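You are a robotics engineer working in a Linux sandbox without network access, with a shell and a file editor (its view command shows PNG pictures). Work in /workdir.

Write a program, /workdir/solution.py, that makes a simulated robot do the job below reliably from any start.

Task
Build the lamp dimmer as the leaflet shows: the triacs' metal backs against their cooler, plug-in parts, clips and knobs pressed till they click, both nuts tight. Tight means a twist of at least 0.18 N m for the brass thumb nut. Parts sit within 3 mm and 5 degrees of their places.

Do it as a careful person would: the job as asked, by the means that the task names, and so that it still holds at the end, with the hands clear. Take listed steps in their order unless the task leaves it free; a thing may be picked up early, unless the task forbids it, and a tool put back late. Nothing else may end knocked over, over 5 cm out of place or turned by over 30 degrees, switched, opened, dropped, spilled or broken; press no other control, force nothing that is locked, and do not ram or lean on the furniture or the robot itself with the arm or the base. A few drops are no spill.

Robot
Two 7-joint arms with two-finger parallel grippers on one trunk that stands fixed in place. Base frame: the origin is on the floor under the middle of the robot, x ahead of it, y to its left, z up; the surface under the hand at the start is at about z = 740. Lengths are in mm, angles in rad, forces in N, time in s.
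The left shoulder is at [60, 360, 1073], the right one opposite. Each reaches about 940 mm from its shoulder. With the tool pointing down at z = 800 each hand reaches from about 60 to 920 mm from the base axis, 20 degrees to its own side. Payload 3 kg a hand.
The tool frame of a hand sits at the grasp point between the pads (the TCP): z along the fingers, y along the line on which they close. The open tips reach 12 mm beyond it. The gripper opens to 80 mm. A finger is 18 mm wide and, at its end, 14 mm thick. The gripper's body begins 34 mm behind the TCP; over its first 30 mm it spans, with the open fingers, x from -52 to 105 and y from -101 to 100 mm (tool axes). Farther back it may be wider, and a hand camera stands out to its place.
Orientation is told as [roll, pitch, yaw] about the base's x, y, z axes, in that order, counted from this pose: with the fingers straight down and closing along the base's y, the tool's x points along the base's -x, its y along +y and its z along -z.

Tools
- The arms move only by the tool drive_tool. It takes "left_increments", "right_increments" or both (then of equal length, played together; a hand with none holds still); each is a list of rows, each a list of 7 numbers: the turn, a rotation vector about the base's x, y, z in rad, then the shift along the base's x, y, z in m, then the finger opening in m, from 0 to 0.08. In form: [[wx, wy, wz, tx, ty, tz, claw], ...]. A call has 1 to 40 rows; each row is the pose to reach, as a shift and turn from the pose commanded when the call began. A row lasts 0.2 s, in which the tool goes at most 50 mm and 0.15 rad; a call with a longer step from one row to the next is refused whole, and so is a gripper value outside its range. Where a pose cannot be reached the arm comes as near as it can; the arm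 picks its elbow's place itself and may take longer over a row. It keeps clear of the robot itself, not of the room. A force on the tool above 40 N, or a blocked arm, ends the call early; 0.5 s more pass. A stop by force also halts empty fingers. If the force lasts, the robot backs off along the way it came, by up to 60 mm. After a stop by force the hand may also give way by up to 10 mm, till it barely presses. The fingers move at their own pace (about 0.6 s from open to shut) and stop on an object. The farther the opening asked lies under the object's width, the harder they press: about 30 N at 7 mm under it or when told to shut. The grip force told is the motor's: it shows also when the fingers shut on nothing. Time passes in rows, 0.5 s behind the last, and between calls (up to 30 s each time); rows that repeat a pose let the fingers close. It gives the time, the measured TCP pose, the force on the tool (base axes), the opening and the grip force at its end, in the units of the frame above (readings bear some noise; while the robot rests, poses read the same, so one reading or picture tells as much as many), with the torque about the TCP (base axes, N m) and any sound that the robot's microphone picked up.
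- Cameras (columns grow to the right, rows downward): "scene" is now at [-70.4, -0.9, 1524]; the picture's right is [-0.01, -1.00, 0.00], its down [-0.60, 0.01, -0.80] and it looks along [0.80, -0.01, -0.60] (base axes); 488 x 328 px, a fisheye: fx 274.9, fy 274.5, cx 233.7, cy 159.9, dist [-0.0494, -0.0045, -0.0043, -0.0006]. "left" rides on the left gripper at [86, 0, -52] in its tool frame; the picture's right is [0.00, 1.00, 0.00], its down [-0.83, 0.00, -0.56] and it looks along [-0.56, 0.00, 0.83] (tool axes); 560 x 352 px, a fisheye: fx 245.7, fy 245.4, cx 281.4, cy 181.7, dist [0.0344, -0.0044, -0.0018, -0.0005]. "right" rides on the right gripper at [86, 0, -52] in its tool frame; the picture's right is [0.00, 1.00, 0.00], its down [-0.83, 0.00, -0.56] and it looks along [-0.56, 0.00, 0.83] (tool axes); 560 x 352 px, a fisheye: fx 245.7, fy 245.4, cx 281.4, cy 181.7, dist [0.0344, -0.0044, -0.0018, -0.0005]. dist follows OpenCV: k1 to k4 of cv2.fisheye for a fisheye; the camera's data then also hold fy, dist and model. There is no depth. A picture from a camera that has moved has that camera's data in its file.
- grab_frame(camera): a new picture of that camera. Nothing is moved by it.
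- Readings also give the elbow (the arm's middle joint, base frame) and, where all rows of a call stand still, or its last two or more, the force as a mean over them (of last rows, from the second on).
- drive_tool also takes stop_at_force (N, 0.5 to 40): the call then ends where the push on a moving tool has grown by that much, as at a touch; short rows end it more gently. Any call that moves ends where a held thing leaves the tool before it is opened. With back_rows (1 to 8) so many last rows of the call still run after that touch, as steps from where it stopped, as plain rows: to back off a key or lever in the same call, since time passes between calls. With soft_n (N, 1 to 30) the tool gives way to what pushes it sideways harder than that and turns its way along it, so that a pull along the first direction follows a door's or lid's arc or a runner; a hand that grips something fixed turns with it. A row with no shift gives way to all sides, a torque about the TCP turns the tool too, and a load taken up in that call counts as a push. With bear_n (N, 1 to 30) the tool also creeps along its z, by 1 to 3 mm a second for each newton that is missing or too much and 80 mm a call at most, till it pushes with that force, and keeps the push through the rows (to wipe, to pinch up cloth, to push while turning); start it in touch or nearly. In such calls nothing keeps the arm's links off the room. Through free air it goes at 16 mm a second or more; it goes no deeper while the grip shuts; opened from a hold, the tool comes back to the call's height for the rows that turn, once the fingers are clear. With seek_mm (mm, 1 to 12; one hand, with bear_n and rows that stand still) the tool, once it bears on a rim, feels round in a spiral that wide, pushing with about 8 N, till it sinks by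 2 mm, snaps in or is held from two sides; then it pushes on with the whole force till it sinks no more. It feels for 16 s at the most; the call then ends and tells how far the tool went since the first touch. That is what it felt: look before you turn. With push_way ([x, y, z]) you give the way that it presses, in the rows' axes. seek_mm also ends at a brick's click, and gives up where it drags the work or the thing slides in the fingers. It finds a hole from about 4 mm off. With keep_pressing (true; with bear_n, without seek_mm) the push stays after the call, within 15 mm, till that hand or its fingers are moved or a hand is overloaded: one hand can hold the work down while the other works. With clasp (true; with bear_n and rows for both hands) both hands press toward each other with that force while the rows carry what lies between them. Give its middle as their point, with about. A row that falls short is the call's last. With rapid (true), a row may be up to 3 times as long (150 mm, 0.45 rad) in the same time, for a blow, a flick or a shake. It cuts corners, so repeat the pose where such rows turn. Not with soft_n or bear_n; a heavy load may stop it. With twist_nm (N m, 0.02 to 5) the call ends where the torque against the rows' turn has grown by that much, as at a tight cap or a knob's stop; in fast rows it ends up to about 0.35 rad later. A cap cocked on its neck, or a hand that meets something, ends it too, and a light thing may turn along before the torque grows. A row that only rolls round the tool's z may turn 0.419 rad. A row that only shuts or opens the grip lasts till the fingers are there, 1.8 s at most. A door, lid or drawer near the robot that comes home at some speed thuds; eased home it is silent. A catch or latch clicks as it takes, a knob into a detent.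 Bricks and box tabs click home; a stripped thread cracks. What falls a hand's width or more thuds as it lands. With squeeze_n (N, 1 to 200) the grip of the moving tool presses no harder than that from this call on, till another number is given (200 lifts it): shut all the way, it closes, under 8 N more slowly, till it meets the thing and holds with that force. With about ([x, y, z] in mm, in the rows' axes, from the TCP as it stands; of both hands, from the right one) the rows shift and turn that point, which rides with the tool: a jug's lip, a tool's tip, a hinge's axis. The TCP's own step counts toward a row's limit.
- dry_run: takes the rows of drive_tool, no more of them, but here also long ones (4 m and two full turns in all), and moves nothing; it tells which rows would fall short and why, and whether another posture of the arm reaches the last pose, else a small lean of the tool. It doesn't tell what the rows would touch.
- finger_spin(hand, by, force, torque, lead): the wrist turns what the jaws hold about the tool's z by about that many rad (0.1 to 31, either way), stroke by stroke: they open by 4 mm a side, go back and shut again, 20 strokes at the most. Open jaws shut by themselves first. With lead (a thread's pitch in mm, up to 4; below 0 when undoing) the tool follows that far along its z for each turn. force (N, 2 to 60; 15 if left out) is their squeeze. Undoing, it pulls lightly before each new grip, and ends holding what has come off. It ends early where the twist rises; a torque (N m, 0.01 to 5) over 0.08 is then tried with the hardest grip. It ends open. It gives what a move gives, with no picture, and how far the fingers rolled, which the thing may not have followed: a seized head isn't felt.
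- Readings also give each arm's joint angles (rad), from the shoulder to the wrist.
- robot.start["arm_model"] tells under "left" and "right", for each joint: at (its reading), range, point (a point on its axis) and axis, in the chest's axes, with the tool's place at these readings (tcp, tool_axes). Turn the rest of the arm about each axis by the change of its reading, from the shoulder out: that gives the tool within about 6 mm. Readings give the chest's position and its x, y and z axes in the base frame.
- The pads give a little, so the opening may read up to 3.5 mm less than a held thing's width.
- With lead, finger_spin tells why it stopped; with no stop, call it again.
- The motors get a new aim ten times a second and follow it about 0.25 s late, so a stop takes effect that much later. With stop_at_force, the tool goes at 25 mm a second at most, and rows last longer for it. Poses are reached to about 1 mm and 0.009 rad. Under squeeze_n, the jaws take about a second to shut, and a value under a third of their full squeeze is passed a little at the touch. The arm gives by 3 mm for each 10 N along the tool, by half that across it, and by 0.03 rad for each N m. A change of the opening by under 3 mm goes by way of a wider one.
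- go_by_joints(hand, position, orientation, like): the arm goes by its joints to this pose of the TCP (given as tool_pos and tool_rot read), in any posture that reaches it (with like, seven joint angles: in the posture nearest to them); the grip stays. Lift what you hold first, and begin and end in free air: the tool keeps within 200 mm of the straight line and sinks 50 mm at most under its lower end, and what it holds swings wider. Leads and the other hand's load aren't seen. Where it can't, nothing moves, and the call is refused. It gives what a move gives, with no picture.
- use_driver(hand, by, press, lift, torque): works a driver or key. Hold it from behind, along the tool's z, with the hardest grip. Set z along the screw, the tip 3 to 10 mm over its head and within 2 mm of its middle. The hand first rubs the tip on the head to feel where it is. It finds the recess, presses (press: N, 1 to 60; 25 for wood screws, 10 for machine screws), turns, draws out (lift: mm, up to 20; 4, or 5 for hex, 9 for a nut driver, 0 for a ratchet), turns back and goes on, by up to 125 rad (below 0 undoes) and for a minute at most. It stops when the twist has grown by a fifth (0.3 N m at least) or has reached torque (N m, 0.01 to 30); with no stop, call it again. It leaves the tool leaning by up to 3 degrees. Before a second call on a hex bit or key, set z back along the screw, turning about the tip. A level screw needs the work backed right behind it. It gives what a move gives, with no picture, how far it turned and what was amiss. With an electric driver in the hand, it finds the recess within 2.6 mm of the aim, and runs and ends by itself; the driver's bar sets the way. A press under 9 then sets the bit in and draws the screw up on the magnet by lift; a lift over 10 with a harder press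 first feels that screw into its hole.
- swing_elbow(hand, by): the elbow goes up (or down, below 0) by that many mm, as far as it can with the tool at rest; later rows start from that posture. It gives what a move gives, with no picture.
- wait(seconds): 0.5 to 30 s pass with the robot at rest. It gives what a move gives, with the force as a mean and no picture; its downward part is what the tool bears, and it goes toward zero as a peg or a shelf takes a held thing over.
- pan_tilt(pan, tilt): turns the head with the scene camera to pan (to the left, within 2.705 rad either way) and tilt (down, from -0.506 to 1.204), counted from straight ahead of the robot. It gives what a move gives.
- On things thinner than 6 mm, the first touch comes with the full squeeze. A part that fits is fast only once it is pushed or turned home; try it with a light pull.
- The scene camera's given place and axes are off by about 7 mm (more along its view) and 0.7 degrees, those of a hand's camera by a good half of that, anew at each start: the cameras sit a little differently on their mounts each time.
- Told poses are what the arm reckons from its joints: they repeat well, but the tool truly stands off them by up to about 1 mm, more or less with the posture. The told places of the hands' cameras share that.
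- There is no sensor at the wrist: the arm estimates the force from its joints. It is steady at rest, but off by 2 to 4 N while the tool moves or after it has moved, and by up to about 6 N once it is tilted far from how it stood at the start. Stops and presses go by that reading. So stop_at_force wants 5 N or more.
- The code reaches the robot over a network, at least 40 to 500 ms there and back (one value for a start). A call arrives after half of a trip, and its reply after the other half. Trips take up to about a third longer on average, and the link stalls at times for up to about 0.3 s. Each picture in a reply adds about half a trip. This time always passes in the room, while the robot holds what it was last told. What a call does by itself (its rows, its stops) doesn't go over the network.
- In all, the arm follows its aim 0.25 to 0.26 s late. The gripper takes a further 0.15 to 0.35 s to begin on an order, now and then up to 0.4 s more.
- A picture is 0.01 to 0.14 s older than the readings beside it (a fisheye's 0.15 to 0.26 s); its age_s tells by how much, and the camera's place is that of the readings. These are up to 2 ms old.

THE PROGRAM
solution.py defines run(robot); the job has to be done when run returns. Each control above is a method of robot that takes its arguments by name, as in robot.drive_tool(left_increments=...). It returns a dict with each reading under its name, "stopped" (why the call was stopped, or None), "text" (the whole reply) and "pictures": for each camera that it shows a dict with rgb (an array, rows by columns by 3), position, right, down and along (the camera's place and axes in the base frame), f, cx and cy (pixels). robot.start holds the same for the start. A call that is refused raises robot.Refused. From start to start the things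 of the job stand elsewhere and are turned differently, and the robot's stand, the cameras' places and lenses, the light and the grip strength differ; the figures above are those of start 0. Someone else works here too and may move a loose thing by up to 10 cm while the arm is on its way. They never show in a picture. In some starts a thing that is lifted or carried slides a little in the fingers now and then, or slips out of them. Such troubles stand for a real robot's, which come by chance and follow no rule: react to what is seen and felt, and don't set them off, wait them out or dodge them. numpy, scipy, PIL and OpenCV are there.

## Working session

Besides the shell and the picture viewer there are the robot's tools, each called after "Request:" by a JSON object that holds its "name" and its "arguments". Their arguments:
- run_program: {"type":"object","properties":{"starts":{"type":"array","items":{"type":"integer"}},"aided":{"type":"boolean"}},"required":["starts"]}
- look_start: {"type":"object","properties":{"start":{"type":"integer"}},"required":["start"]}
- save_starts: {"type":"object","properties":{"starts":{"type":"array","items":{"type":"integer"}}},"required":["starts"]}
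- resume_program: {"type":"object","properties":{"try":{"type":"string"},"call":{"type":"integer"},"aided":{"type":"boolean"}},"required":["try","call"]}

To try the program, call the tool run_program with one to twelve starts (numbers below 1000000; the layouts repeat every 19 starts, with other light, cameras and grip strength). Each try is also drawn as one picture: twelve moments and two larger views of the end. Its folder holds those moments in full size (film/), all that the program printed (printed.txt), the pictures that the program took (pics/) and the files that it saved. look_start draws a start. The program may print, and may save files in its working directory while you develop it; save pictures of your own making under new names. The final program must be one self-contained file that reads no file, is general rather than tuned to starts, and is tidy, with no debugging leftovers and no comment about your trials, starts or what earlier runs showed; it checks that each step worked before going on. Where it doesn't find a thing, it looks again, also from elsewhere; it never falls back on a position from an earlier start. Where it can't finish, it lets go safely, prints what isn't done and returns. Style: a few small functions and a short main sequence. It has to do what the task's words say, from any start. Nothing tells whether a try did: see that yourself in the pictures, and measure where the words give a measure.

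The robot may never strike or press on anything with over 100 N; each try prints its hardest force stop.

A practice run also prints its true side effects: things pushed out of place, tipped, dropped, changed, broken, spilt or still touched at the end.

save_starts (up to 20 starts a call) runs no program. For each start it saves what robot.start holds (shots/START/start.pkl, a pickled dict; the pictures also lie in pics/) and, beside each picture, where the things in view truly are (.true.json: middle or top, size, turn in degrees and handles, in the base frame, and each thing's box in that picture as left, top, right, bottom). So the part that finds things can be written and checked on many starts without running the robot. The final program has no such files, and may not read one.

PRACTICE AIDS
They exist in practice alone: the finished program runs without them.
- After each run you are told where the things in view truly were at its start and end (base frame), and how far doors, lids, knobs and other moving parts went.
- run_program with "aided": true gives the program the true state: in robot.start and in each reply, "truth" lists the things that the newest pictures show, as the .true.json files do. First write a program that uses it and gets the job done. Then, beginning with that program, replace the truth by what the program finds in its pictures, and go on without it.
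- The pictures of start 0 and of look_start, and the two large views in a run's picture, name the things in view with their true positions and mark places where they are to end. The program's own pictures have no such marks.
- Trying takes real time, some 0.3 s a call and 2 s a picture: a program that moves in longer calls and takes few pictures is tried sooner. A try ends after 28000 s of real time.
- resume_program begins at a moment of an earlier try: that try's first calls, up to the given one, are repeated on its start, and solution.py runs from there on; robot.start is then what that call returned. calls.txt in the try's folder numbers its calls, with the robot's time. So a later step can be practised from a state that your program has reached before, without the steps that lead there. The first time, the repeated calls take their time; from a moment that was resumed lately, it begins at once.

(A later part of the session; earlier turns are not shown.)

View /tmp/o.png

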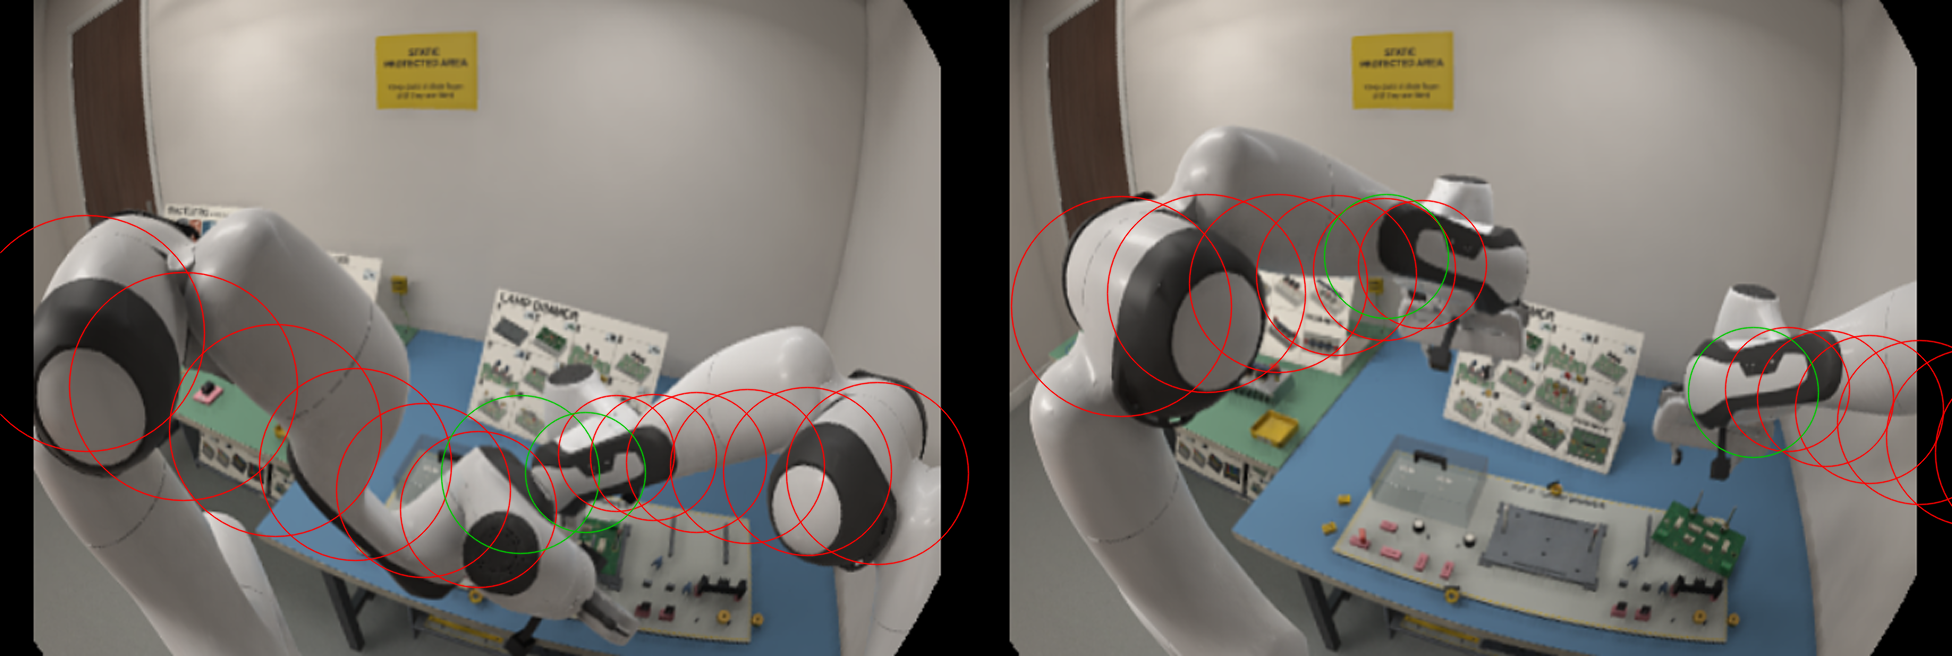

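```bash
cd /workdir; wc -l src/*.py; cat src/e_arm.py
```

```text
   261 src/a_geom.py
   111 src/b_shapes.py
   134 src/c_vision.py
   214 src/d_kinds.py
   116 src/d_search.py
   151 src/e_arm.py
   245 src/f_cell.py
   304 src/g_grips.py
   467 src/h_steps.py
  2003 total


# ---------------------------------------------------------------- arms

DOWN = pose(axes=np.diag([-1., 1., -1.]))


class Arm:
    """One arm: its kinematics, its moves and its camera."""

    def __init__(self, robot, side):
        self.robot, self.side, self.sign = robot, side, 1 if side == 'left' else -1
        model = robot.start['arm_model'][side]
        chest = pose(robot.start['chest position'], np.array(robot.start['chest axes']).T)
        self.zero, self.limits = np.array(model['at']), np.array(model['range'])
        self.pivots, self.axes = apply(chest, np.array(model['point'])), unit(np.array(model['axis']) @ chest[:3, :3].T)
        self.rest = chest @ pose(model['tcp'], np.array(model['tool_axes']).T)
        self.cross = np.cross(np.eye(3), self.axes[:, None])
        self.held, self.grip, self.pinch, self.heard_pop = None, np.eye(4), np.zeros(3), False
        self.read(robot.start)
        self.aim, self.opening = self.T, self.width
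        self.mount = self.told_mount = inv(self.T) @ camera_pose(robot.start['pictures'][side])
        self.white = np.ones(3)

    def read(self, reply):
        def value(name):
            return np.array(reply[f'{self.side}_{name}'], float)
        self.reply, self.q, self.width = reply, value('joint angles'), float(value('width'))
        self.T = pose(value('tool_pos'), Rotation.from_euler('xyz', value('tool_rot')).as_matrix()) @ DOWN
        self.force, self.squeeze = value('ft_force'), float(value('grip_force'))
        self.heard_pop |= 'pop' in reply.get('heard', '')
        if self.held:
            self.held.T = self.T @ self.grip
        return reply

    def frames(self, q):
        """For rows of joint angles: the tool's poses, the joints' places and their axes."""
        angle = (q - self.zero)[..., None, None]
        steps = np.zeros(q.shape + (4, 4))
        steps[..., :3, :3] = np.eye(3) + np.sin(angle) * self.cross + (1 - np.cos(angle)) * (self.cross @ self.cross)
        steps[..., :3, 3], steps[..., 3, 3] = self.pivots - (steps[..., :3, :3] @ self.pivots[..., None])[..., 0], 1
        for k in range(1, 7):
            steps[:, k] = steps[:, k - 1] @ steps[:, k]
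        turns = steps[..., :3, :3]
        pivots = (turns @ self.pivots[..., None])[..., 0] + steps[..., :3, 3]
        return steps[:, 6] @ self.rest, pivots, (turns @ self.axes[..., None])[..., 0]

    def solve(self, poses, near=None):
        """Joint angles for each pose, with the elbow up, and a cost that is infinite out of reach."""
        seeds = np.array([[0, .3, 0, 1.8, 0, 1.2, roll] for roll in (-2.7, -.8, 1.1)])
        q = np.tile(seeds, (len(poses), 1)) if near is None else np.array(np.broadcast_to(near, (len(poses), 7)))
        goal = np.repeat(poses, len(q) // len(poses), 0)
        low, high = self.limits[:, 0] + .2, self.limits[:, 1] - .2
        low[3] = .7
        liked, stiff = np.array([0, 0, 0, 2, 0, 1.1, -.8]), np.array([.05, .02, 1, .02, .05, .05, .01])
        for damping in np.geomspace(.02, 2e-5, 22):
            tool, pivots, axes = self.frames(q)
            twist = np.cross(tool[:, :3, :3], goal[:, :3, :3], axis=1).sum(2) / 2
            miss = np.c_[(goal - tool)[:, :3, 3] / 300, unit(twist) * np.radians(apart(tool, goal)[1])[:, None]]
            slopes = np.concatenate([np.cross(axes, tool[:, None, :3, 3] - pivots) / 300, axes], 2)
            over = q - np.clip(q, low + .15, high - .15)
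            weight = damping * (stiff + .2 + 20 * (over != 0))
            pull = damping * (stiff * (liked - q) - 20 * over)
            step = np.linalg.solve(slopes @ slopes.swapaxes(1, 2) + weight[:, None] * np.eye(7),
                                   slopes @ miss[..., None] + pull[..., None])[..., 0]
            q = np.clip(q + step * np.minimum(1, .5 / (np.abs(step).max(1, keepdims=True) + 1e-9)), low, high)
        mm, degrees = apart(self.frames(q)[0], goal)
        cramped = np.abs(q - np.clip(q, low + .25, high - .25)).sum(1)
        cost = np.abs(q[:, 2]) + .1 * np.abs(q - self.q).sum(1) + 3 * cramped
        cost = np.where((mm < 1.5) & (degrees < .5), cost, np.inf).reshape(len(poses), -1)
        row, best = np.arange(len(poses)), cost.argmin(1)
        return q.reshape(len(poses), -1, 7)[row, best], cost[row, best]

    def links(self, q):
        """Poses of balls that cover the arm from the elbow to the wrist."""
        pivots = self.frames(q)[1]
        places = pivots[:, 3, None] + (pivots[:, 5] - pivots[:, 3])[:, None] * np.linspace(0, 1, 6)[:, None]
        return nudge(np.concatenate([places, 0 * places], 2).reshape(-1, 6))

    def body(self):
        """The hand and the arm as things."""
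        return [Thing(hand(round(self.width * 2) / 2), self.T)] + [Thing(LINK, T) for T in self.links(self.q[None])]

    def room(self, q, things, limit=25., tools=None, load=True):
        """How far the hand, its load and the arm stay from the things at rows of joint angles."""
        tools = self.frames(q)[0] if tools is None else tools
        gap = np.minimum(gaps(hand(round(self.width)), tools, things, limit),
                         gaps(LINK, self.links(q), things, limit).reshape(len(q), -1).min(1))
        if self.held and load:
            gap = np.minimum(gap, gaps(self.held.shape, tools @ self.grip, things, limit))
        return gap

    def swing(self, q, T=None, splits=3):
        """Goes to a posture by the joints; where that is refused, in shorter stretches and at last by rows."""
        way = np.linspace(self.q, q, 9)
        tools = self.frames(way)[0]
        T = tools[-1] if T is None else T
        with warnings.catch_warnings():
            warnings.simplefilter('ignore')
            angles = Rotation.from_matrix((T @ DOWN)[:3, :3]).as_euler('xyz')
        try:
            self.read(self.robot.go_by_joints(hand=self.side, position=T[:3, 3].tolist(),
                                              orientation=angles.tolist(), like=q.tolist()))
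            self.aim = T
        except self.robot.Refused:
            if splits and np.abs(q - self.q).max() > .9:
                self.swing(way[4], None, splits - 1)
                return self.swing(q, T, splits - 1)
            self.move(*tools[1:-1], T, pace=30, rest=1)
        if self.reply['stopped'] or apart(self.T, T)[0] > 10:
            self.aim = self.T
            raise Trouble(f'the {self.side} arm did not get there: {self.reply["stopped"] or "it fell short"}')

    def move(self, *poses, opening=None, pace=35., rest=0, **options):
        """Drives the tool along straight lines through the poses; returns the reply."""
        self.opening = self.opening if opening is None else float(np.clip(opening, 0, 80))
        start, path = self.aim, [self.aim]
        for T in poses:
            last = path[-1]
            way, spin = (T - last)[:3, 3], Rotation.from_matrix(T[:3, :3] @ last[:3, :3].T).as_rotvec()
            count = int(max(norm(way) / pace, norm(spin) / .12)) + 1
            path += [pose(last[:3, 3] + way * k, Rotation.from_rotvec(spin * k).as_matrix() @ last[:3, :3])
                     for k in np.arange(1, count + 1) / count]
        rows = [[*Rotation.from_matrix(T[:3, :3] @ start[:3, :3].T).as_rotvec().tolist(),
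                 *((T[:3, 3] - start[:3, 3]) / 1000).tolist(), self.opening / 1000]
                for T in (path[1:] or path) + path[-1:] * rest]
        if len(rows) > 40:
            raise Trouble('the way is too long for one move')
        reply = self.read(self.robot.drive_tool(**{f'{self.side}_increments': rows}, **options))
        gave_way = reply['stopped'] or 'bear_n' in options or 'soft_n' in options or apart(self.T, path[-1])[0] > 8
        self.aim = self.T if gave_way else path[-1]
        return reply

    def steer(self, T, **options):
        """Goes straight to a pose and takes up what the arm falls short of it."""
        for _ in range(3):
            self.move(T @ inv(self.T) @ self.aim, pace=15, rest=1, **options)
            mm, degrees = apart(self.T, T)
            if self.reply['stopped'] or mm < .2 and degrees < .3:
                break

    def look(self, hands):
        picture = self.robot.grab_frame(camera=self.side)['pictures'][self.side]
        view = View(picture, self.T @ self.mount, hands, self.white)
        view.arm, view.tool = self, self.T
        return view


def camera_pose(picture):
    u, _, v = np.linalg.svd(np.array([picture['right'], picture['down'], picture['along']]).T)
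    return pose(picture['position'], u @ v)
```

```bash
cd /workdir; cat src/f_cell.py
```

```text
# ---------------------------------------------------------------- the work place

class Cell:
    """The two arms and all that is known to stand on the bench."""

    def __init__(self, robot):
        self.robot, self.arms = robot, [Arm(robot, 'left'), Arm(robot, 'right')]
        self.kit, self.ground = np.eye(4), None
        self.fixed, self.leaflet, self.built, self.loose = [], [], [], []
        self.failed_grips, self.blocked_pushes, self.rummaged = [], [], False
        self.mishaps = Trouble, ValueError, robot.Refused

    def set_kit(self, T):
        self.kit, self.fixed = T, [Thing(shape, T) for shape in (KIT, TABLE, WALL, *HOLDERS)]

    def things(self, *left_out):
        return [t for t in self.fixed + self.leaflet + self.built + self.loose if t not in left_out]

    def open_seats(self, kind):
        board = self.built[0].T if self.built else self.kit @ shift(z=21.6)
        return [board @ seat for seat in kind.seats
                if not any(part.kind is kind and apart(part.T, board @ seat)[0] < 10 for part in self.built)]

    def other(self, arm):
        return self.arms[1 - self.arms.index(arm)]

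    def obstacles(self, arm):
        return self.things(arm.held) + self.other(arm).body()

    def look(self, arm):
        return arm.look(arm.body()[:1] + self.other(arm).body())

    def home(self, arm):
        return shift(430, 350 * arm.sign, 1030) @ DOWN

    def is_parked(self, arm):
        return norm((arm.T - self.home(arm))[:2, 3]) < 10 and arm.T[2, 3] > 1020

    def park(self, arm):
        if not self.is_parked(arm):
            self.travel(arm, self.home(arm))

    def travel(self, arm, T, q=None):
        """Takes the hand through free air to a pose, by a way that is clear; a parked arm makes way for it."""
        if q is None:
            q, cost = (a[0] for a in arm.solve(T[None]))
            if np.isinf(cost):
                raise Trouble(f'a pose is out of reach of the {arm.side} arm')
        other = self.other(arm)
        parked_low = self.is_parked(other) and other.T[2, 3] < 1200
        if parked_low and arm.room(np.linspace(arm.q, q, 9), other.body(), 50).min() < 50:
            self.travel(other, shift(z=370) @ self.home(other))
        things = self.obstacles(arm)
        first, last = arm.room(np.array([arm.q, q]), things, 18)
        for route in self.routes(arm, T, q) if last > -1 else []:
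            stops = [arm.q, *route, q]
            path = np.vstack([np.linspace(a, b, int(np.abs(b - a) @ [40, 40, 25, 30, 12, 12, 6]) + 2)
                              for a, b in zip(stops, stops[1:])])
            places = arm.frames(path)[0][:, :3, 3]
            needed = np.minimum(first + np.clip(norm(places - places[0]) - 15, 0, None) / 12,
                                last + np.clip(norm(places - places[-1]) - 15, 0, None) / 12)
            if (arm.room(path, things, 18) >= np.minimum(needed, 18) - 1.5).all():
                for stop in route:
                    arm.swing(stop)
                return arm.swing(q, T)
        raise Trouble(f'no clear way for the {arm.side} arm')

    def routes(self, arm, T, q):
        """Lists of stops on the way, from the straight way to wide detours."""
        yield []
        home = arm.solve(self.home(arm)[None])[0][0]
        for lift, back, away in ((70, 0, 0), (0, 0, 70), (140, 40, 0), (60, 120, 0), (80, 0, 120), (220, 100, 0)):
            raised = [shift(*unit(arm.pivots[0, :2] - P[:2, 3]) * back, lift) @ P @ shift(z=-away) for P in (arm.T, T)]
            first, last = arm.solve(np.array(raised), np.array([arm.q, q]))[0]
            yield from ([first], [last], [first, last], [first, home, last])

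    def viewpoint(self, arm, target, near, seen=(), along=(0, 0, 0), avoid=()):
        """A pose from which the camera sees the target points well, unlike the views seen, and along a line."""
        centre = target.mean(0)
        tools = VIEW_TURNS.copy()
        sight = (tools @ arm.mount)[:, :3, :3] @ VIEW_SPOTS[:, :, None]
        distance = VIEW_RANGES * near
        tools[:, :3, 3] = centre - sight[..., 0] * distance[:, None] - tools[:, :3, :3] @ arm.mount[:3, 3]
        cost = 2.5 * np.log(VIEW_RANGES) + apart(tools, arm.T)[1] / 150 + 2 * (1 - VIEW_SPOTS[:, 2])
        cost += 1 + tools[:, 2, 2]
        cost -= 4 * np.abs(sight[..., 0] @ along)
        for view in seen:
            cost += 4 * np.clip((sight[..., 0] @ unit(centre - view.eye)) ** 2 - .35, 0, 1)
        eyes = np.repeat((tools @ arm.mount)[:, :3, 3], len(target), 0)
        rays = np.tile(target, (len(tools), 1)) - eyes
        walls = [Thing(COVER_WALLS, part.T) for part in self.loose if part.shape is COVER]
        hidden = cast(self.obstacles(arm) + walls, eyes, unit(rays))[0] < norm(rays) - 2
        cost += 5 * hidden.reshape(len(tools), -1).mean(1)
        things, best = self.obstacles(arm) + list(avoid), (np.inf,)
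        for chunk in np.array_split(np.argsort(cost), len(cost) // 60):
            if cost[chunk[0]] + 1.5 >= best[0]:
                break
            chunk = chunk[np.minimum(*(gaps(hand(width), tools[chunk], things, 20) for width in (0, 80))) >= 20]
            if len(chunk):
                q, strain = arm.solve(tools[chunk])
                strain += (45 - arm.room(q, self.other(arm).body(), 45)) / 12
                total = np.where(arm.room(q, things, 20) >= 18, cost[chunk] + strain, np.inf)
                if total.min() < best[0]:
                    best = total.min(), tools[chunk[total.argmin()]], q[total.argmin()]
        if np.isinf(best[0]):
            raise Trouble('no place to look from')
        return best[1:]


VIEW_TURNS, VIEW_SPOTS, VIEW_RANGES = (np.array(column) for column in zip(*[
    (turn('z', yaw) @ turn('y', pitch) @ DOWN, unit(np.array([across, down, 1])), far)
    for yaw in range(0, 360, 30) for pitch in (-35, -15, 5, 25) for across in (-.5, 0, .5) for down in (-.35, .05)
    for far in (1, 1.25, 1.55, 1.9, 2.3, 2.8)]))


# ---------------------------------------------------------------- first look round

def ground_map(views, T, xs, ys, value):
    """The mean over the views of a value of the colours, on a grid in the plane z = 0 of a frame."""
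    points = apply(T, lattice(xs, ys))
    total, count = 0, 1e-3
    for view in views:
        pixels = view.project(points)
        total, count = total + value(view.colours(pixels)) * view.shows(pixels), count + view.shows(pixels)
    return total / count


def blueness(rgb):
    return np.clip(np.log((np.abs(rgb[..., 2]) + 8) / (np.abs(rgb[..., 0]) + 8)), -.3, .7)


def find_pale(views, T, xs, ys, yaws, outside):
    """The pose, in a plane, at which pale turns into the table's blue along an outline.

    outside(points) tells how far points lie outside of the outline."""
    blue = cv2.GaussianBlur(ground_map(views, T, xs, ys, blueness).astype(np.float32), None, 1.5)
    grid = np.stack(np.meshgrid(np.arange(-420., 421, 4), np.arange(-420., 421, 4), indexing='ij'), -1)
    best = []
    for yaw in yaws:
        far = outside(grid @ turn('z', yaw)[:2, :2])
        rim = np.sign(far) * (np.abs(far) < 26)
        answer = cv2.filter2D(blue - blue.mean(), -1, rim.astype(np.float32), borderType=cv2.BORDER_CONSTANT)
        i, j = np.unravel_index(answer.argmax(), answer.shape)
        best.append((answer.max(), xs[i], ys[j], yaw))
    _, x, y, yaw = max(best)
    return T @ shift(x, y) @ turn('z', yaw)


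def find_kit(views):
    return find_pale(views, shift(z=748), np.arange(150., 1200, 4), np.arange(-750., 750, 4), range(-114, -65, 3),
                     lambda p: (np.abs(p) - [380, 150]).max(-1))


def find_leaflet(views, kit):
    return find_pale(views, kit @ shift(z=-8), np.arange(-500., 500, 4), np.arange(156., 480, 4), range(-30, 31, 2),
                     lambda p: np.maximum(np.abs(p[..., 0]) - 210, -p[..., 1]) + 99 * (p[..., 1] > 50))


def balance(cell, arm, views):
    """Scales the camera's colours so that the mat is white."""
    points = apply(cell.kit, np.array([(x, y, 0.) for x in range(-360, 361, 15) for y in range(-135, 136, 15)
                                       if abs(x) > 130 or abs(y) > 95]))
    seen = np.vstack([view.colours(view.project(points)[None])[0][view.shows(view.project(points))] for view in views])
    light = np.argsort(seen.sum(1))[int(.5 * len(seen)):int(.9 * len(seen))]
    white = np.median(seen[light], 0)
    arm.white = arm.white * white
    for view in views:
        view.rgb /= white.astype(np.float32)


def centre_on_pads(arm, views):
    """Shifts the camera's mount till the pads fall on what is dark in all its pictures."""
    steps = np.array(list(itertools.product(np.arange(-15, 15.1, 1.5), repeat=3)))
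    score = 0
    for view in views:
        pads = Thing(view.hands[0].shape, np.eye(4))
        camera, view.T = view.T, arm.mount
        point, _, normal, contrast = outline(view, pads, [], 80)
        view.T = camera
        pixels = view.pixels(apply(inv(arm.mount), point) - steps[:, None])
        light = View.colours(view, (pixels + 2 * normal)).mean(-1) - View.colours(view, (pixels - 2 * normal)).mean(-1)
        score = score + np.clip(light, -.3, .3) @ np.sign(contrast.mean(1))
    arm.mount = arm.mount @ shift(*steps[score.argmax()])


def calibrate(cell, views):
    """Finds the kit's pose and how the cameras sit, from the edges of the kit and of the fingers."""
    def placed(step):
        return cell.kit @ nudge(step[:6]), [arm.mount @ nudge(s) for arm, s in zip(cell.arms, step[6:].reshape(2, 6))]

    def sights(step):
        (kit, mounts), rows = placed(step), []
        for view in views:
            camera, kit_things = view.tool @ mounts[cell.arms.index(view.arm)], [Thing(KIT, kit), Thing(TABLE, kit)]
            rows += [(view, camera, kit_things[0], kit_things[1:] + view.hands),
                     (view, camera, view.hands[0], kit_things)]
        return rows

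    for spread, reaches in (([10, 10, 1, 1e-6, 1e-6, .03] + ([1.5] * 3 + [.01] * 3) * 2, (12, 9, 6, 4)),
                            ([3, 3, 1, 1e-6, 1e-6, .01] + ([2] * 3 + [.01] * 3) * 2, (3, 3, 2, 2))):
        step, evidence = adjust(sights, spread, reaches)
        kit, (cell.arms[0].mount, cell.arms[1].mount) = placed(step)
        cell.set_kit(kit)
    for view in views:
        view.T = view.tool @ view.arm.mount
    return evidence.mean()


def sweep(cell, arm, shifted=0):
    """Pictures from above of the arm's half of the bench, with the fingers at several openings."""
    cell.park(cell.other(arm))
    views = []
    for x, y, yaw, opening in ((360, -210, 0, 80), (380, -50, 0, 80), (200, -40, 0, 55), (170, -210, 0, 55),
                               (0, -150, 0, 30), (110, -20, 75, 80)):
        eye = apply(cell.kit, np.array([[-arm.sign * (x + shifted), y + shifted, 225.]]))[0]
        tools = np.array([turn('z', -arm.sign * yaw) @ turn('y', pitch) @ DOWN for pitch in (8, 0, -8, -16, -24)])
        tools[:, :3, 3] = eye - tools[:, :3, :3] @ arm.mount[:3, 3]
        q, cost = arm.solve(tools)
        good = np.flatnonzero(np.isfinite(cost) & (arm.room(q, cell.obstacles(arm)) > 15))
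        if len(good):
            if abs(opening - arm.opening) > 1:
                arm.move(opening=opening)
            cell.travel(arm, tools[good[0]], q[good[0]])
            views.append(cell.look(arm))
    return views


def get_bearings(cell):
    """Finds the kit and calibrates the cameras; returns pictures of the whole bench."""
    views = [View(picture, camera_pose(picture), [], np.ones(3)) for picture in cell.robot.start['pictures'].values()]
    for shifted in 0, 25, -25:
        cell.set_kit(find_kit(views))
        cell.leaflet, views = [Thing(LEAFLET, cell.kit @ shift(x, 180, -8)) for x in (-400, 0, 400)], []
        for arm in cell.arms:
            arm.mount = arm.told_mount
            own = sweep(cell, arm, shifted)
            balance(cell, arm, own)
            centre_on_pads(arm, own)
            views += own
        if calibrate(cell, views) > .3:
            cell.leaflet, cell.ground = [Thing(LEAFLET, find_leaflet(views, cell.kit))], Ground(cell.kit)
            return views
    raise Trouble('the kit is not to be seen')
```

```bash
cd /workdir; sed -n 1,330p src/h_steps.py
```

```text
# ---------------------------------------------------------------- finding a part

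def survey(cell, views, ruled_out=()):
    """Finds the loose parts anew, the large ones first."""
    cell.loose = []
    levels = (28, 38, 50, 66, 84) if cell.built else ()
    for large in True, False:
        wanted = [kind for kind in missing(cell) if (kind.shape.radius > 40) == large]
        if wanted:
            cell.loose += spot(wanted, views, cell.things(), cell.ground, levels, ruled_out)


def study(cell, part):
    """Looks at a part from several sides till its pose is certain; returns the views, or None if it is not there."""
    arm = cell.arms[int(apply(inv(cell.kit), part.middle[None])[0, 0] > 0)]
    cell.park(cell.other(arm))
    views, target = [], apply(part.T, part.shape.skin[0][::12])
    while len(views) < 5:
        cell.travel(arm, *cell.viewpoint(arm, target, 110 + part.shape.radius / 2, views))
        views.append(cell.look(arm))
        if len(views) > 1:
            best, *rivals = discover(part, views, cell.things(part), cell.ground.prior(part.shape))
            rivals = [rival for rival in rivals if rival.score > best.score - 120]
            if best.is_there and best.edge_fit > .42 and not rivals or not best.is_there and len(views) > 2:
                break
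            if best.is_there:
                points, colours, _ = part.shape.skin
                telling = np.isin(colours, (COLOUR['pin'], COLOUR['metal']))
                target = np.vstack([apply(each.T, points[telling | ~telling.any()][::6]) for each in [best] + rivals])
                part.T = best.T
    if best.is_there:
        part.T = best.T
        return views


def find(cell, kind, afresh):
    """A loose part of a kind, close views of it and its seat. The bench is searched again where a part is missing."""
    seats, ruled_out = np.array(cell.open_seats(kind)), []
    for shifted in None, 25, -25, 50:
        if shifted:
            survey(cell, [view for arm in cell.arms for view in sweep(cell, arm, shifted)], ruled_out)
        known = [part for part in cell.loose if part.kind is kind]
        known.sort(key=lambda part: apart(part.T, seats)[0].min())
        for part in known if shifted or len(known) == len(seats) and not afresh else []:
            views = study(cell, part)
            if views:
                return part, views, seats[apart(part.T, seats)[0].argmin()]
            cell.loose.remove(part)
            ruled_out.append(part)
            if not shifted:
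                break
    raise Trouble(f'no {kind.name} is to be seen')


# ---------------------------------------------------------------- taking and leaving a part

def grasp(cell, part, grip, views=()):
    """From a pose behind the grip, closes in on the part under the camera's eye and takes hold."""
    arm = grip.arm
    cell.failed_grips.append(part.T @ grip.G)
    for back in 25, 0:
        views = [*views, cell.look(arm)]
        seen = track(part, views[-1:], cell.things(part))
        if not (seen.is_there or seen.edge_fit > .45) or norm(seen.middle - part.middle) > 5:
            raise Trouble(f'the {part.kind.name} is not where it was')
        part.T = measure(part, views, cell.things(part), 1, 1.5)[0]
        goal, unloaded = part.T @ grip.G @ shift(z=-back), arm.force
        touched = arm.move(goal, stop_at_force=10, rest=1)['stopped']
        if touched and apart(arm.T, goal)[0] > 2:
            raise Trouble(f'the hand met something on its way to the {part.kind.name}')
    if not touched:
        arm.steer(goal)
    if touched or (unloaded - arm.force) @ goal[:3, 2] > 5:
        arm.move(arm.T @ shift(z=-.8), rest=1)
    arm.move(opening=0, squeeze_n=30)
    if not -4 < arm.width - grip.width < 2.5:
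        raise Trouble(f'the fingers did not close on the {part.kind.name} as planned')
    cell.failed_grips.pop()
    arm.held, arm.grip, arm.pinch = part, inv(arm.T) @ part.T, grip.G[:3, 1]
    arm.grip[1, 3] = inv(grip.G)[1, 3]


def pick(cell, part, grip, views):
    arm = grip.arm
    cell.park(cell.other(arm))
    arm.move(opening=grip.opening)
    cell.travel(arm, grip.tool @ shift(z=-60))
    grasp(cell, part, grip, [view for view in views if view.arm is arm])
    carry(arm, shift(z=25) @ arm.aim, shift(z=75) @ arm.aim, pace=15)


def carry(arm, *poses, **options):
    if arm.move(*poses, **options)['stopped']:
        raise Trouble(f'the {arm.held.kind.name} was not carried on: {arm.reply["stopped"]}')


def in_hand(cell, arm, views):
    """Measures how the part sits in the fingers; a small one is taken to lie square between the pads."""
    part, things = arm.held, cell.things(arm.held)
    seen = track(part, views, things, (1, .6, 1), (1.5, 2.5, 1.5), arm.T)
    if seen.fit < .62:
        twisted = track(part, views, things, 1.5, 6.)
        seen = twisted if twisted.fit > seen.fit + .1 else seen
    if seen.fit < .36:
        raise Trouble(f'the {part.kind.name} does not sit in the fingers as it did')
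    lean = np.cross(seen.T[:3, :3] @ arm.pinch, arm.T[:3, 1])
    if part.shape.radius < 40 and norm(lean) < (.1 if part.shape is CHOKE else .3):
        seen.T = shift(*seen.middle) @ nudge([0, 0, 0, *lean]) @ shift(*-seen.middle) @ seen.T
        seen.T = measure(seen, views, things, (1, .6, 1), (.1, 1.2, .1), arm.T)[0]
    part.T, arm.grip = seen.T, inv(arm.T) @ seen.T


def release(arm, opening, back=60):
    """Lets go and draws the hand back."""
    arm.held = None
    arm.move(opening=opening)
    arm.move(arm.aim @ shift(z=-20), arm.aim @ shift(z=-back), pace=20)


def shake_off(cell, arm):
    """Lets go of something that may be hooked on a finger, opening as wide as there is room for."""
    things, width = cell.fixed + cell.built + cell.other(arm).body(), round(arm.width)
    for back in 12, 48:
        roomy = [more for more in (22, 16, 10) if gaps(hand(min(width + more, 80)), arm.aim[None], things)[0] > .5]
        arm.held = None
        arm.move(opening=width + max(roomy, default=6))
        arm.move(arm.aim @ shift(z=-back), pace=15)


def hand_over(cell, part, first, second, places):
    """Passes the part to the other hand; returns that hand's grip."""
    giver, taker = first.arm, second.arm
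    T, q_first, q_second = meeting(cell, part, first, second) or (None,) * 3
    if T is None:
        raise Trouble('the hands cannot meet')
    taker.move(opening=second.width + 8)
    cell.travel(giver, T @ first.G, q_first)
    waiting = T @ second.G @ shift(z=-65)
    cell.travel(taker, waiting, taker.solve(waiting[None], q_second)[0][0])
    in_hand(cell, giver, [cell.look(giver), cell.look(taker)])
    near = [place.changed(cost=place.cost + apart(place.G, second.G)[1] / 10) for place in places
            if place.arm is taker and place.width == second.width and apart(place.G, second.G)[1] < 35]
    choices = pairings([first.changed(G=inv(giver.grip))], near)
    if not choices:
        raise Trouble(f'the {part.kind.name} cannot be handed over as it sits')
    second = choices[0][2]
    taker.move(part.T @ second.G @ shift(z=-50), rest=1)
    grasp(cell, part, second)
    release(giver, first.width + 8, 70)
    cell.park(giver)
    return second


def push(arm, depth, force):
    """Pushes straight down by up to a depth, or till a force is reached; tells whether something clicked."""
    reply = arm.move(shift(z=-depth) @ arm.aim, stop_at_force=force, pace=3, rest=2)
    return 'snap' in reply.get('heard', '')


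def put_down(cell, arm, shunned=()):
    """Leaves the held part at a free place."""
    cell.park(cell.other(arm))
    tool = free_place(cell, arm, shunned)
    cell.travel(arm, shift(z=50) @ tool)
    if not arm.move(shift(z=5) @ tool, stop_at_force=7)['stopped']:
        push(arm, 33, 6)
    release(arm, arm.width + 8)


def hover(cell, arm, tool, opening):
    """Brings the hand, with the fingers at an opening, to well over a pose."""
    cell.park(cell.other(arm))
    arm.move(opening=opening, squeeze_n=10)
    cell.travel(arm, shift(z=50) @ tool)


def reach_for(cell, arm, tool):
    """Brings the shut fingertips to just over a pose."""
    hover(cell, arm, tool, 0)
    arm.move(shift(z=12) @ tool, stop_at_force=10)


def shove(cell, part, arm, tool, step):
    """Pushes a part along the ground with the side of the shut fingertips."""
    way, far = unit(step[:3, 3]), norm(step[:3, 3])
    reach_for(cell, arm, tool)
    if not arm.move(tool, stop_at_force=8, pace=4, rest=1)['stopped']:
        arm.move(shift(*way * (far + 3)) @ tool, stop_at_force=9, pace=2.5)
    gone = max(norm((arm.T - tool)[:2, 3]) - 4, 0)
    arm.move(shift(*-2 * way) @ arm.aim, shift(*-2 * way[:2], 50) @ arm.aim, pace=15)
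    part.T = shift(*way * gone) @ part.T
    if gone < far - 3:
        cell.blocked_pushes.append((part.middle, way))


def set_aside(cell, part, views=None, shunned=()):
    """Lifts a part to a free place."""
    views = views or study(cell, part)
    for grip in pick_options(cell, part, least_gap=-.9)[:1] if views else []:
        pick(cell, part, grip, views)
        put_down(cell, grip.arm, shunned)


def remedies(cell, part, views):
    """The ways to free a part in a tight spot, with their costs: to lift it, to push it or to move a neighbour."""
    found = [(grip.cost, set_aside, part, views) for grip in pick_options(cell, part, least_gap=-.9)[:1]]
    if found and found[0][0] < 6:
        return found
    for arm, tool, step in itertools.islice(ways_out(cell, part), 0 if part.kind.large else 12):
        blocked = sum(norm(place - part.middle) < 8 and way @ unit(step[:3, 3]) > .8
                      for place, way in cell.blocked_pushes)
        cost = 3 + 8 * blocked + norm(step[:3, 3]) / 60 + pick_cost(cell, part, step @ part.T)
        found.append((cost, shove, part, arm, tool, step))
    neighbours = cell.loose if pick_cost(cell, part, part.T, *cell.loose) < 20 else []
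    near = [(gaps(part.shape, part.T[None], [other], 130)[0], other) for other in neighbours if other is not part]
    for gap, other in sorted(near, key=lambda pair: pair[0] - 60 * pair[1].kind.large)[:3]:
        if gap < 130 and pick_cost(cell, other, other.T) < 20:
            found.append((3 + gap / 60 + pick_cost(cell, part, part.T, other), set_aside, other, None, [part]))
    return found


def make_room(cell, part, views):
    """Tries one of the best remedies for a part that cannot be taken as it lies."""
    choices = sorted(remedies(cell, part, views), key=lambda choice: choice[0] + 2 * RANDOM.random())
    for _, remedy, *details in choices[:1]:
        remedy(cell, *details)


# ---------------------------------------------------------------- seating a part

def registered(cell, arm):
    """A new view whose camera pose is corrected on the board, or on the kit while the board is not in."""
    view, mark = cell.look(arm), (cell.built + cell.fixed)[0]
    others = cell.things(mark) + view.hands
    step, _ = adjust(lambda step: [(view, view.T @ nudge(step), mark, others)], [1] * 3 + [.005] * 3, (5, 3, 2, 2))
    view.T = view.T @ nudge(step)
    return view


def bring(cell, arm, seat):
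    """Carries the part to just over its seat; returns the arms whose cameras can watch it there."""
    part, watcher, entry = arm.held, cell.other(arm), arm.held.kind.entry
    cell.travel(arm, shift(z=entry + 35) @ seat @ inv(arm.grip))
    in_hand(cell, arm, [cell.look(arm)])
    if gaps(hand(round(arm.width)), (seat @ inv(arm.grip))[None], cell.things(part))[0] < -1.5:
        raise Trouble(f'the {part.kind.name} has slid too far in the fingers')
    carry(arm, shift(z=entry + 8) @ seat @ inv(arm.grip), stop_at_force=10)
    points = part.shape.skin[0][::4]
    x, _, z = apply(arm.grip, points).T
    way = [Thing(thing.shape, shift(z=up) @ thing.T)
           for thing in arm.body() + [part] for up in (-entry - 8, -entry / 2, 45 - entry)]
    watcher.move(opening=80)
    try:
        cell.travel(watcher, *cell.viewpoint(watcher, apply(part.T, points[(np.abs(x) > 9) | (z > 12)][::2]),
                                             110 + part.shape.radius / 2, along=arm.T[:3, 1], avoid=way))
        return cell.arms
    except Trouble:
        cell.park(watcher)
        return [arm]


def line_up(cell, arm, eyes, goal):
    """Brings the held part exactly to a pose, watched by the cameras of some arms."""
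    for _ in range(3):
        in_hand(cell, arm, [registered(cell, each) for each in eyes])
        mm, degrees = apart(arm.held.T, goal)
        arm.steer(goal @ inv(arm.grip))
        if mm < 1.2 and degrees < 2:
            break


def insert(cell, arm, eyes, seat):
    """Lowers the held part into its seat, feeling for the way in where it catches; tells whether it clicked."""
    part, kind = arm.held, arm.held.kind
    enough = kind.entry - (3 if kind.clicks else 1.5) if kind.fastened else 2.5

    def left():
        return part.T[2, 3] - seat[2, 3]

    for _ in range(3):
        line_up(cell, arm, eyes, shift(z=kind.entry + 5) @ seat)
        clicked = push(arm, left() + 2, 7) | (kind.clicks and push(arm, left() + 4, 15))
        caught = not clicked and left() > enough
        if caught:
            clicked = 'snap' in arm.move(bear_n=12, seek_mm=3, push_way=[0, 0, -1], rest=4).get('heard', '')
            clicked |= push(arm, left() + 2, 12 if kind.clicks else 7)
        if kind.clicks and not clicked and -3 < left() < enough:
            clicked = push(arm, left() + 8, 28)
        if not clicked and (caught or kind.clicks):
            in_hand(cell, arm, [registered(cell, each) for each in eyes])
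        if clicked or height_in_seat(part, seat) < enough:
            return clicked
        carry(arm, shift(z=kind.entry + 5 - left()) @ arm.aim, pace=8)
    raise Trouble(f'the {kind.name} does not go in')


def height_in_seat(part, seat):
    """How far a part that has found its seat still stands over it; infinite if it lies beside it or askew."""
    off = part.middle - apply(seat, part.shape.middle[None])[0]
    askew = apart(part.T @ part.kind.same, seat)[1].min() > (15 if part.kind.folds > 2 else 10)
    return np.inf if askew or norm(off[:2]) > 3 or not -4 < off[2] < part.kind.entry + 2 else off[2]


def press_home(cell, part, seat):
    """Presses on the part with the shut fingertips; it has to click, or to lie as low as it can."""
    part.pressed = True
    for arm, tool in touches(cell, part, fingertips(top_of(Part(part.kind, seat))))[:1]:
        reach_for(cell, arm, tool)
        clicked = push(arm, 16, 15) or push(arm, 12, 28)
        left = arm.T[2, 3] - tool[2, 3]
        arm.move(shift(z=50) @ arm.aim)
        if abs(left) < (3.5 if clicked else 2):
            return
    raise Trouble(f'the {part.kind.name} cannot be pressed home')


def tighten(cell, arm, part, seat):
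    """Runs the nut down its stud till the twist stops it; the tool is set upright over the stud for each run.

    The fingers may slip on a tight nut at the higher torque, so past the thread's end the lower one is asked."""
    cell.park(cell.other(arm))
    left = 2 * np.pi * (part.T[2, 3] - seat[2, 3] + 2)
    arm.held, height = None, arm.T[2, 3] - seat[2, 3] if arm.held else 17
    for _ in range(9):
        place = seat[:2, 3] + np.clip((arm.T - seat)[:2, 3], -.7, .7)
        arm.steer(pose([*place, seat[2, 3] + height], upright(arm.T)[:3, :3]), squeeze_n=200)
        reply = arm.read(cell.robot.finger_spin(hand=arm.side, by=float(np.clip(left, 4, 12)), force=25,
                                                torque=.32 if left > 0 else .23, lead=1))
```

```bash
cd /workdir; sed -n 331,800p src/h_steps.py
```

```text
        arm.aim, height, left = arm.T, 17, left - float(reply['fingers rolled'])
        arm.move(opening=38)
        if left < 18 and any(word in (reply['stopped'] or '') for word in ('twist', 'too hard')):
            return
    raise Trouble('the nut does not get tight')


def put_in(cell, part, views, seat):
    """Takes a part, turns it upright if need be and puts it into its seat; tells whether it is fast there."""
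    cell.rummaged |= gaps(part.shape, part.T[None], cell.built)[0] < 3
    places = seat_options(cell, part, seat)
    first, grip = plan(cell, part, places) or (None, None)
    if not first:
        make_room(cell, part, views)
        raise Trouble(f'the {part.kind.name} had no room to be taken')
    pick(cell, part, first, views)
    if grip.arm is not first.arm:
        grip = hand_over(cell, part, first, grip, places)
    arm, eyes = grip.arm, bring(cell, grip.arm, grip.seat)
    fast, part.pressed = insert(cell, arm, eyes, grip.seat), False
    if part.shape is NUT:
        tighten(cell, arm, part, seat)
        part.T, eyes, fast = seat, [arm], True
    release(arm, max(grip.opening, arm.opening))
    seen = track(part, [registered(cell, each) for each in eyes], cell.things(part))
    part.T = seen.T
    if not seen.is_there or np.isinf(height_in_seat(part, seat)):
        raise Trouble(f'the {part.kind.name} did not stay in its seat')
    return fast


def fasten(cell, part, seat):
    """Gets a part home that stands loose in its seat."""
    if part.kind.clicks:
        return press_home(cell, part, seat)
    for grip in seat_options(cell, part, seat)[:1]:
        hover(cell, grip.arm, grip.tool, 38)
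        tighten(cell, grip.arm, part, seat)
        return release(grip.arm, 38)
    raise Trouble('the nut is out of reach')


def square_up(cell, part, seat):
    """Turns a seated part straight by closing the fingers on it as it ought to sit."""
    for grip in seat_options(cell, part, seat)[:1]:
        hover(cell, grip.arm, grip.tool, grip.opening)
        if not grip.arm.move(grip.tool, stop_at_force=8, pace=10)['stopped']:
            grip.arm.steer(grip.tool)
            grip.arm.move(opening=0, squeeze_n=30)
        release(grip.arm, grip.opening)


def seat_part(cell, part, views, seat):
    """Sees to it that a part is fast in its seat."""
    standing = height_in_seat(part, seat) < (99 if part.kind.fastened else 2.5) and not part.pressed
    fast = not standing and put_in(cell, part, views, seat)
    low = height_in_seat(part, seat) < 2.8
    if part.kind.fastened and not (fast and low):
        fasten(cell, part, seat)
    elif not low:
        raise Trouble(f'the {part.kind.name} is not all the way down')
    if part.shape is CLIP and apart(upright(part.T) @ part.kind.same, seat)[1].min() > 3.5:
        square_up(cell, part, seat)
    part.T, part.pressed = part.T if part.shape is BOARD else seat, False
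    cell.loose.remove(part)
    cell.built.append(part)


# ---------------------------------------------------------------- the job

def clear_hands(cell):
    """Gets both hands empty and out of the way."""
    for arm in sorted(cell.arms, key=lambda arm: arm.held is not None):
        arm.move()
        if arm.held and (arm.width < 2 or arm.squeeze < 5):
            cell.loose = [part for part in cell.loose if part is not arm.held]
            arm.held = None
        if arm.held and not cell.other(arm).held:
            carry(arm, shift(z=max(cell.kit[2, 3] + 100 - lowest(arm.held, arm.held.T), 0)) @ arm.aim, pace=15)
            put_down(cell, arm)
        elif arm.held or arm.squeeze > 5 and arm.width > 2:
            shake_off(cell, arm)
        elif arm.room(arm.q[None], cell.obstacles(arm))[0] < 20:
            release(arm, arm.opening if arm.width > 2 else 0)
        cell.park(arm)


def build_in(cell, kind):
    """Seats one part of a kind, starting again after each mishap."""
    for attempt in range(ATTEMPTS):
        try:
            if attempt:
                clear_hands(cell)
            return seat_part(cell, *find(cell, kind, afresh=attempt % 4 == 3))
        except cell.mishaps as trouble:
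            print(f'Starting again with the {kind.name}: {trouble}')
    raise Trouble(f'a {kind.name} could not be built in')


def doubt_clicked_parts(cell):
    """Counts the clicked parts on top as loose again, after a pop or after a part was taken from among them."""
    if cell.rummaged or any(arm.heard_pop for arm in cell.arms):
        for part in [part for part in cell.built if part.kind.clicks and touches(cell, part, fingertips(top_of(part)))]:
            cell.built.remove(part)
            cell.loose.append(part)
    cell.rummaged = cell.arms[0].heard_pop = cell.arms[1].heard_pop = False


def missing(cell):
    """The kinds of the parts that are not yet built in, in the leaflet's order."""
    return [kind for kind in KINDS.values() for _ in cell.open_seats(kind)]


def leave(cell):
    """Ends with empty hands; what cannot be carried to a free place is set down where it is."""
    try:
        clear_hands(cell)
    except cell.mishaps:
        for arm in cell.arms:
            if arm.held:
                arm.move(shift(z=-300) @ arm.aim, stop_at_force=6)
                release(arm, arm.width + 8)


def run(robot):
    cell = Cell(robot)
    try:
        survey(cell, get_bearings(cell))
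        for _ in range(3 * len(missing(cell))):
            if missing(cell):
                build_in(cell, missing(cell)[0])
                doubt_clicked_parts(cell)
    except cell.mishaps as trouble:
        print(f'Giving up, as {trouble}.')
    leave(cell)
    if missing(cell):
        print('Not built in:', ', '.join(kind.name for kind in missing(cell)))
```

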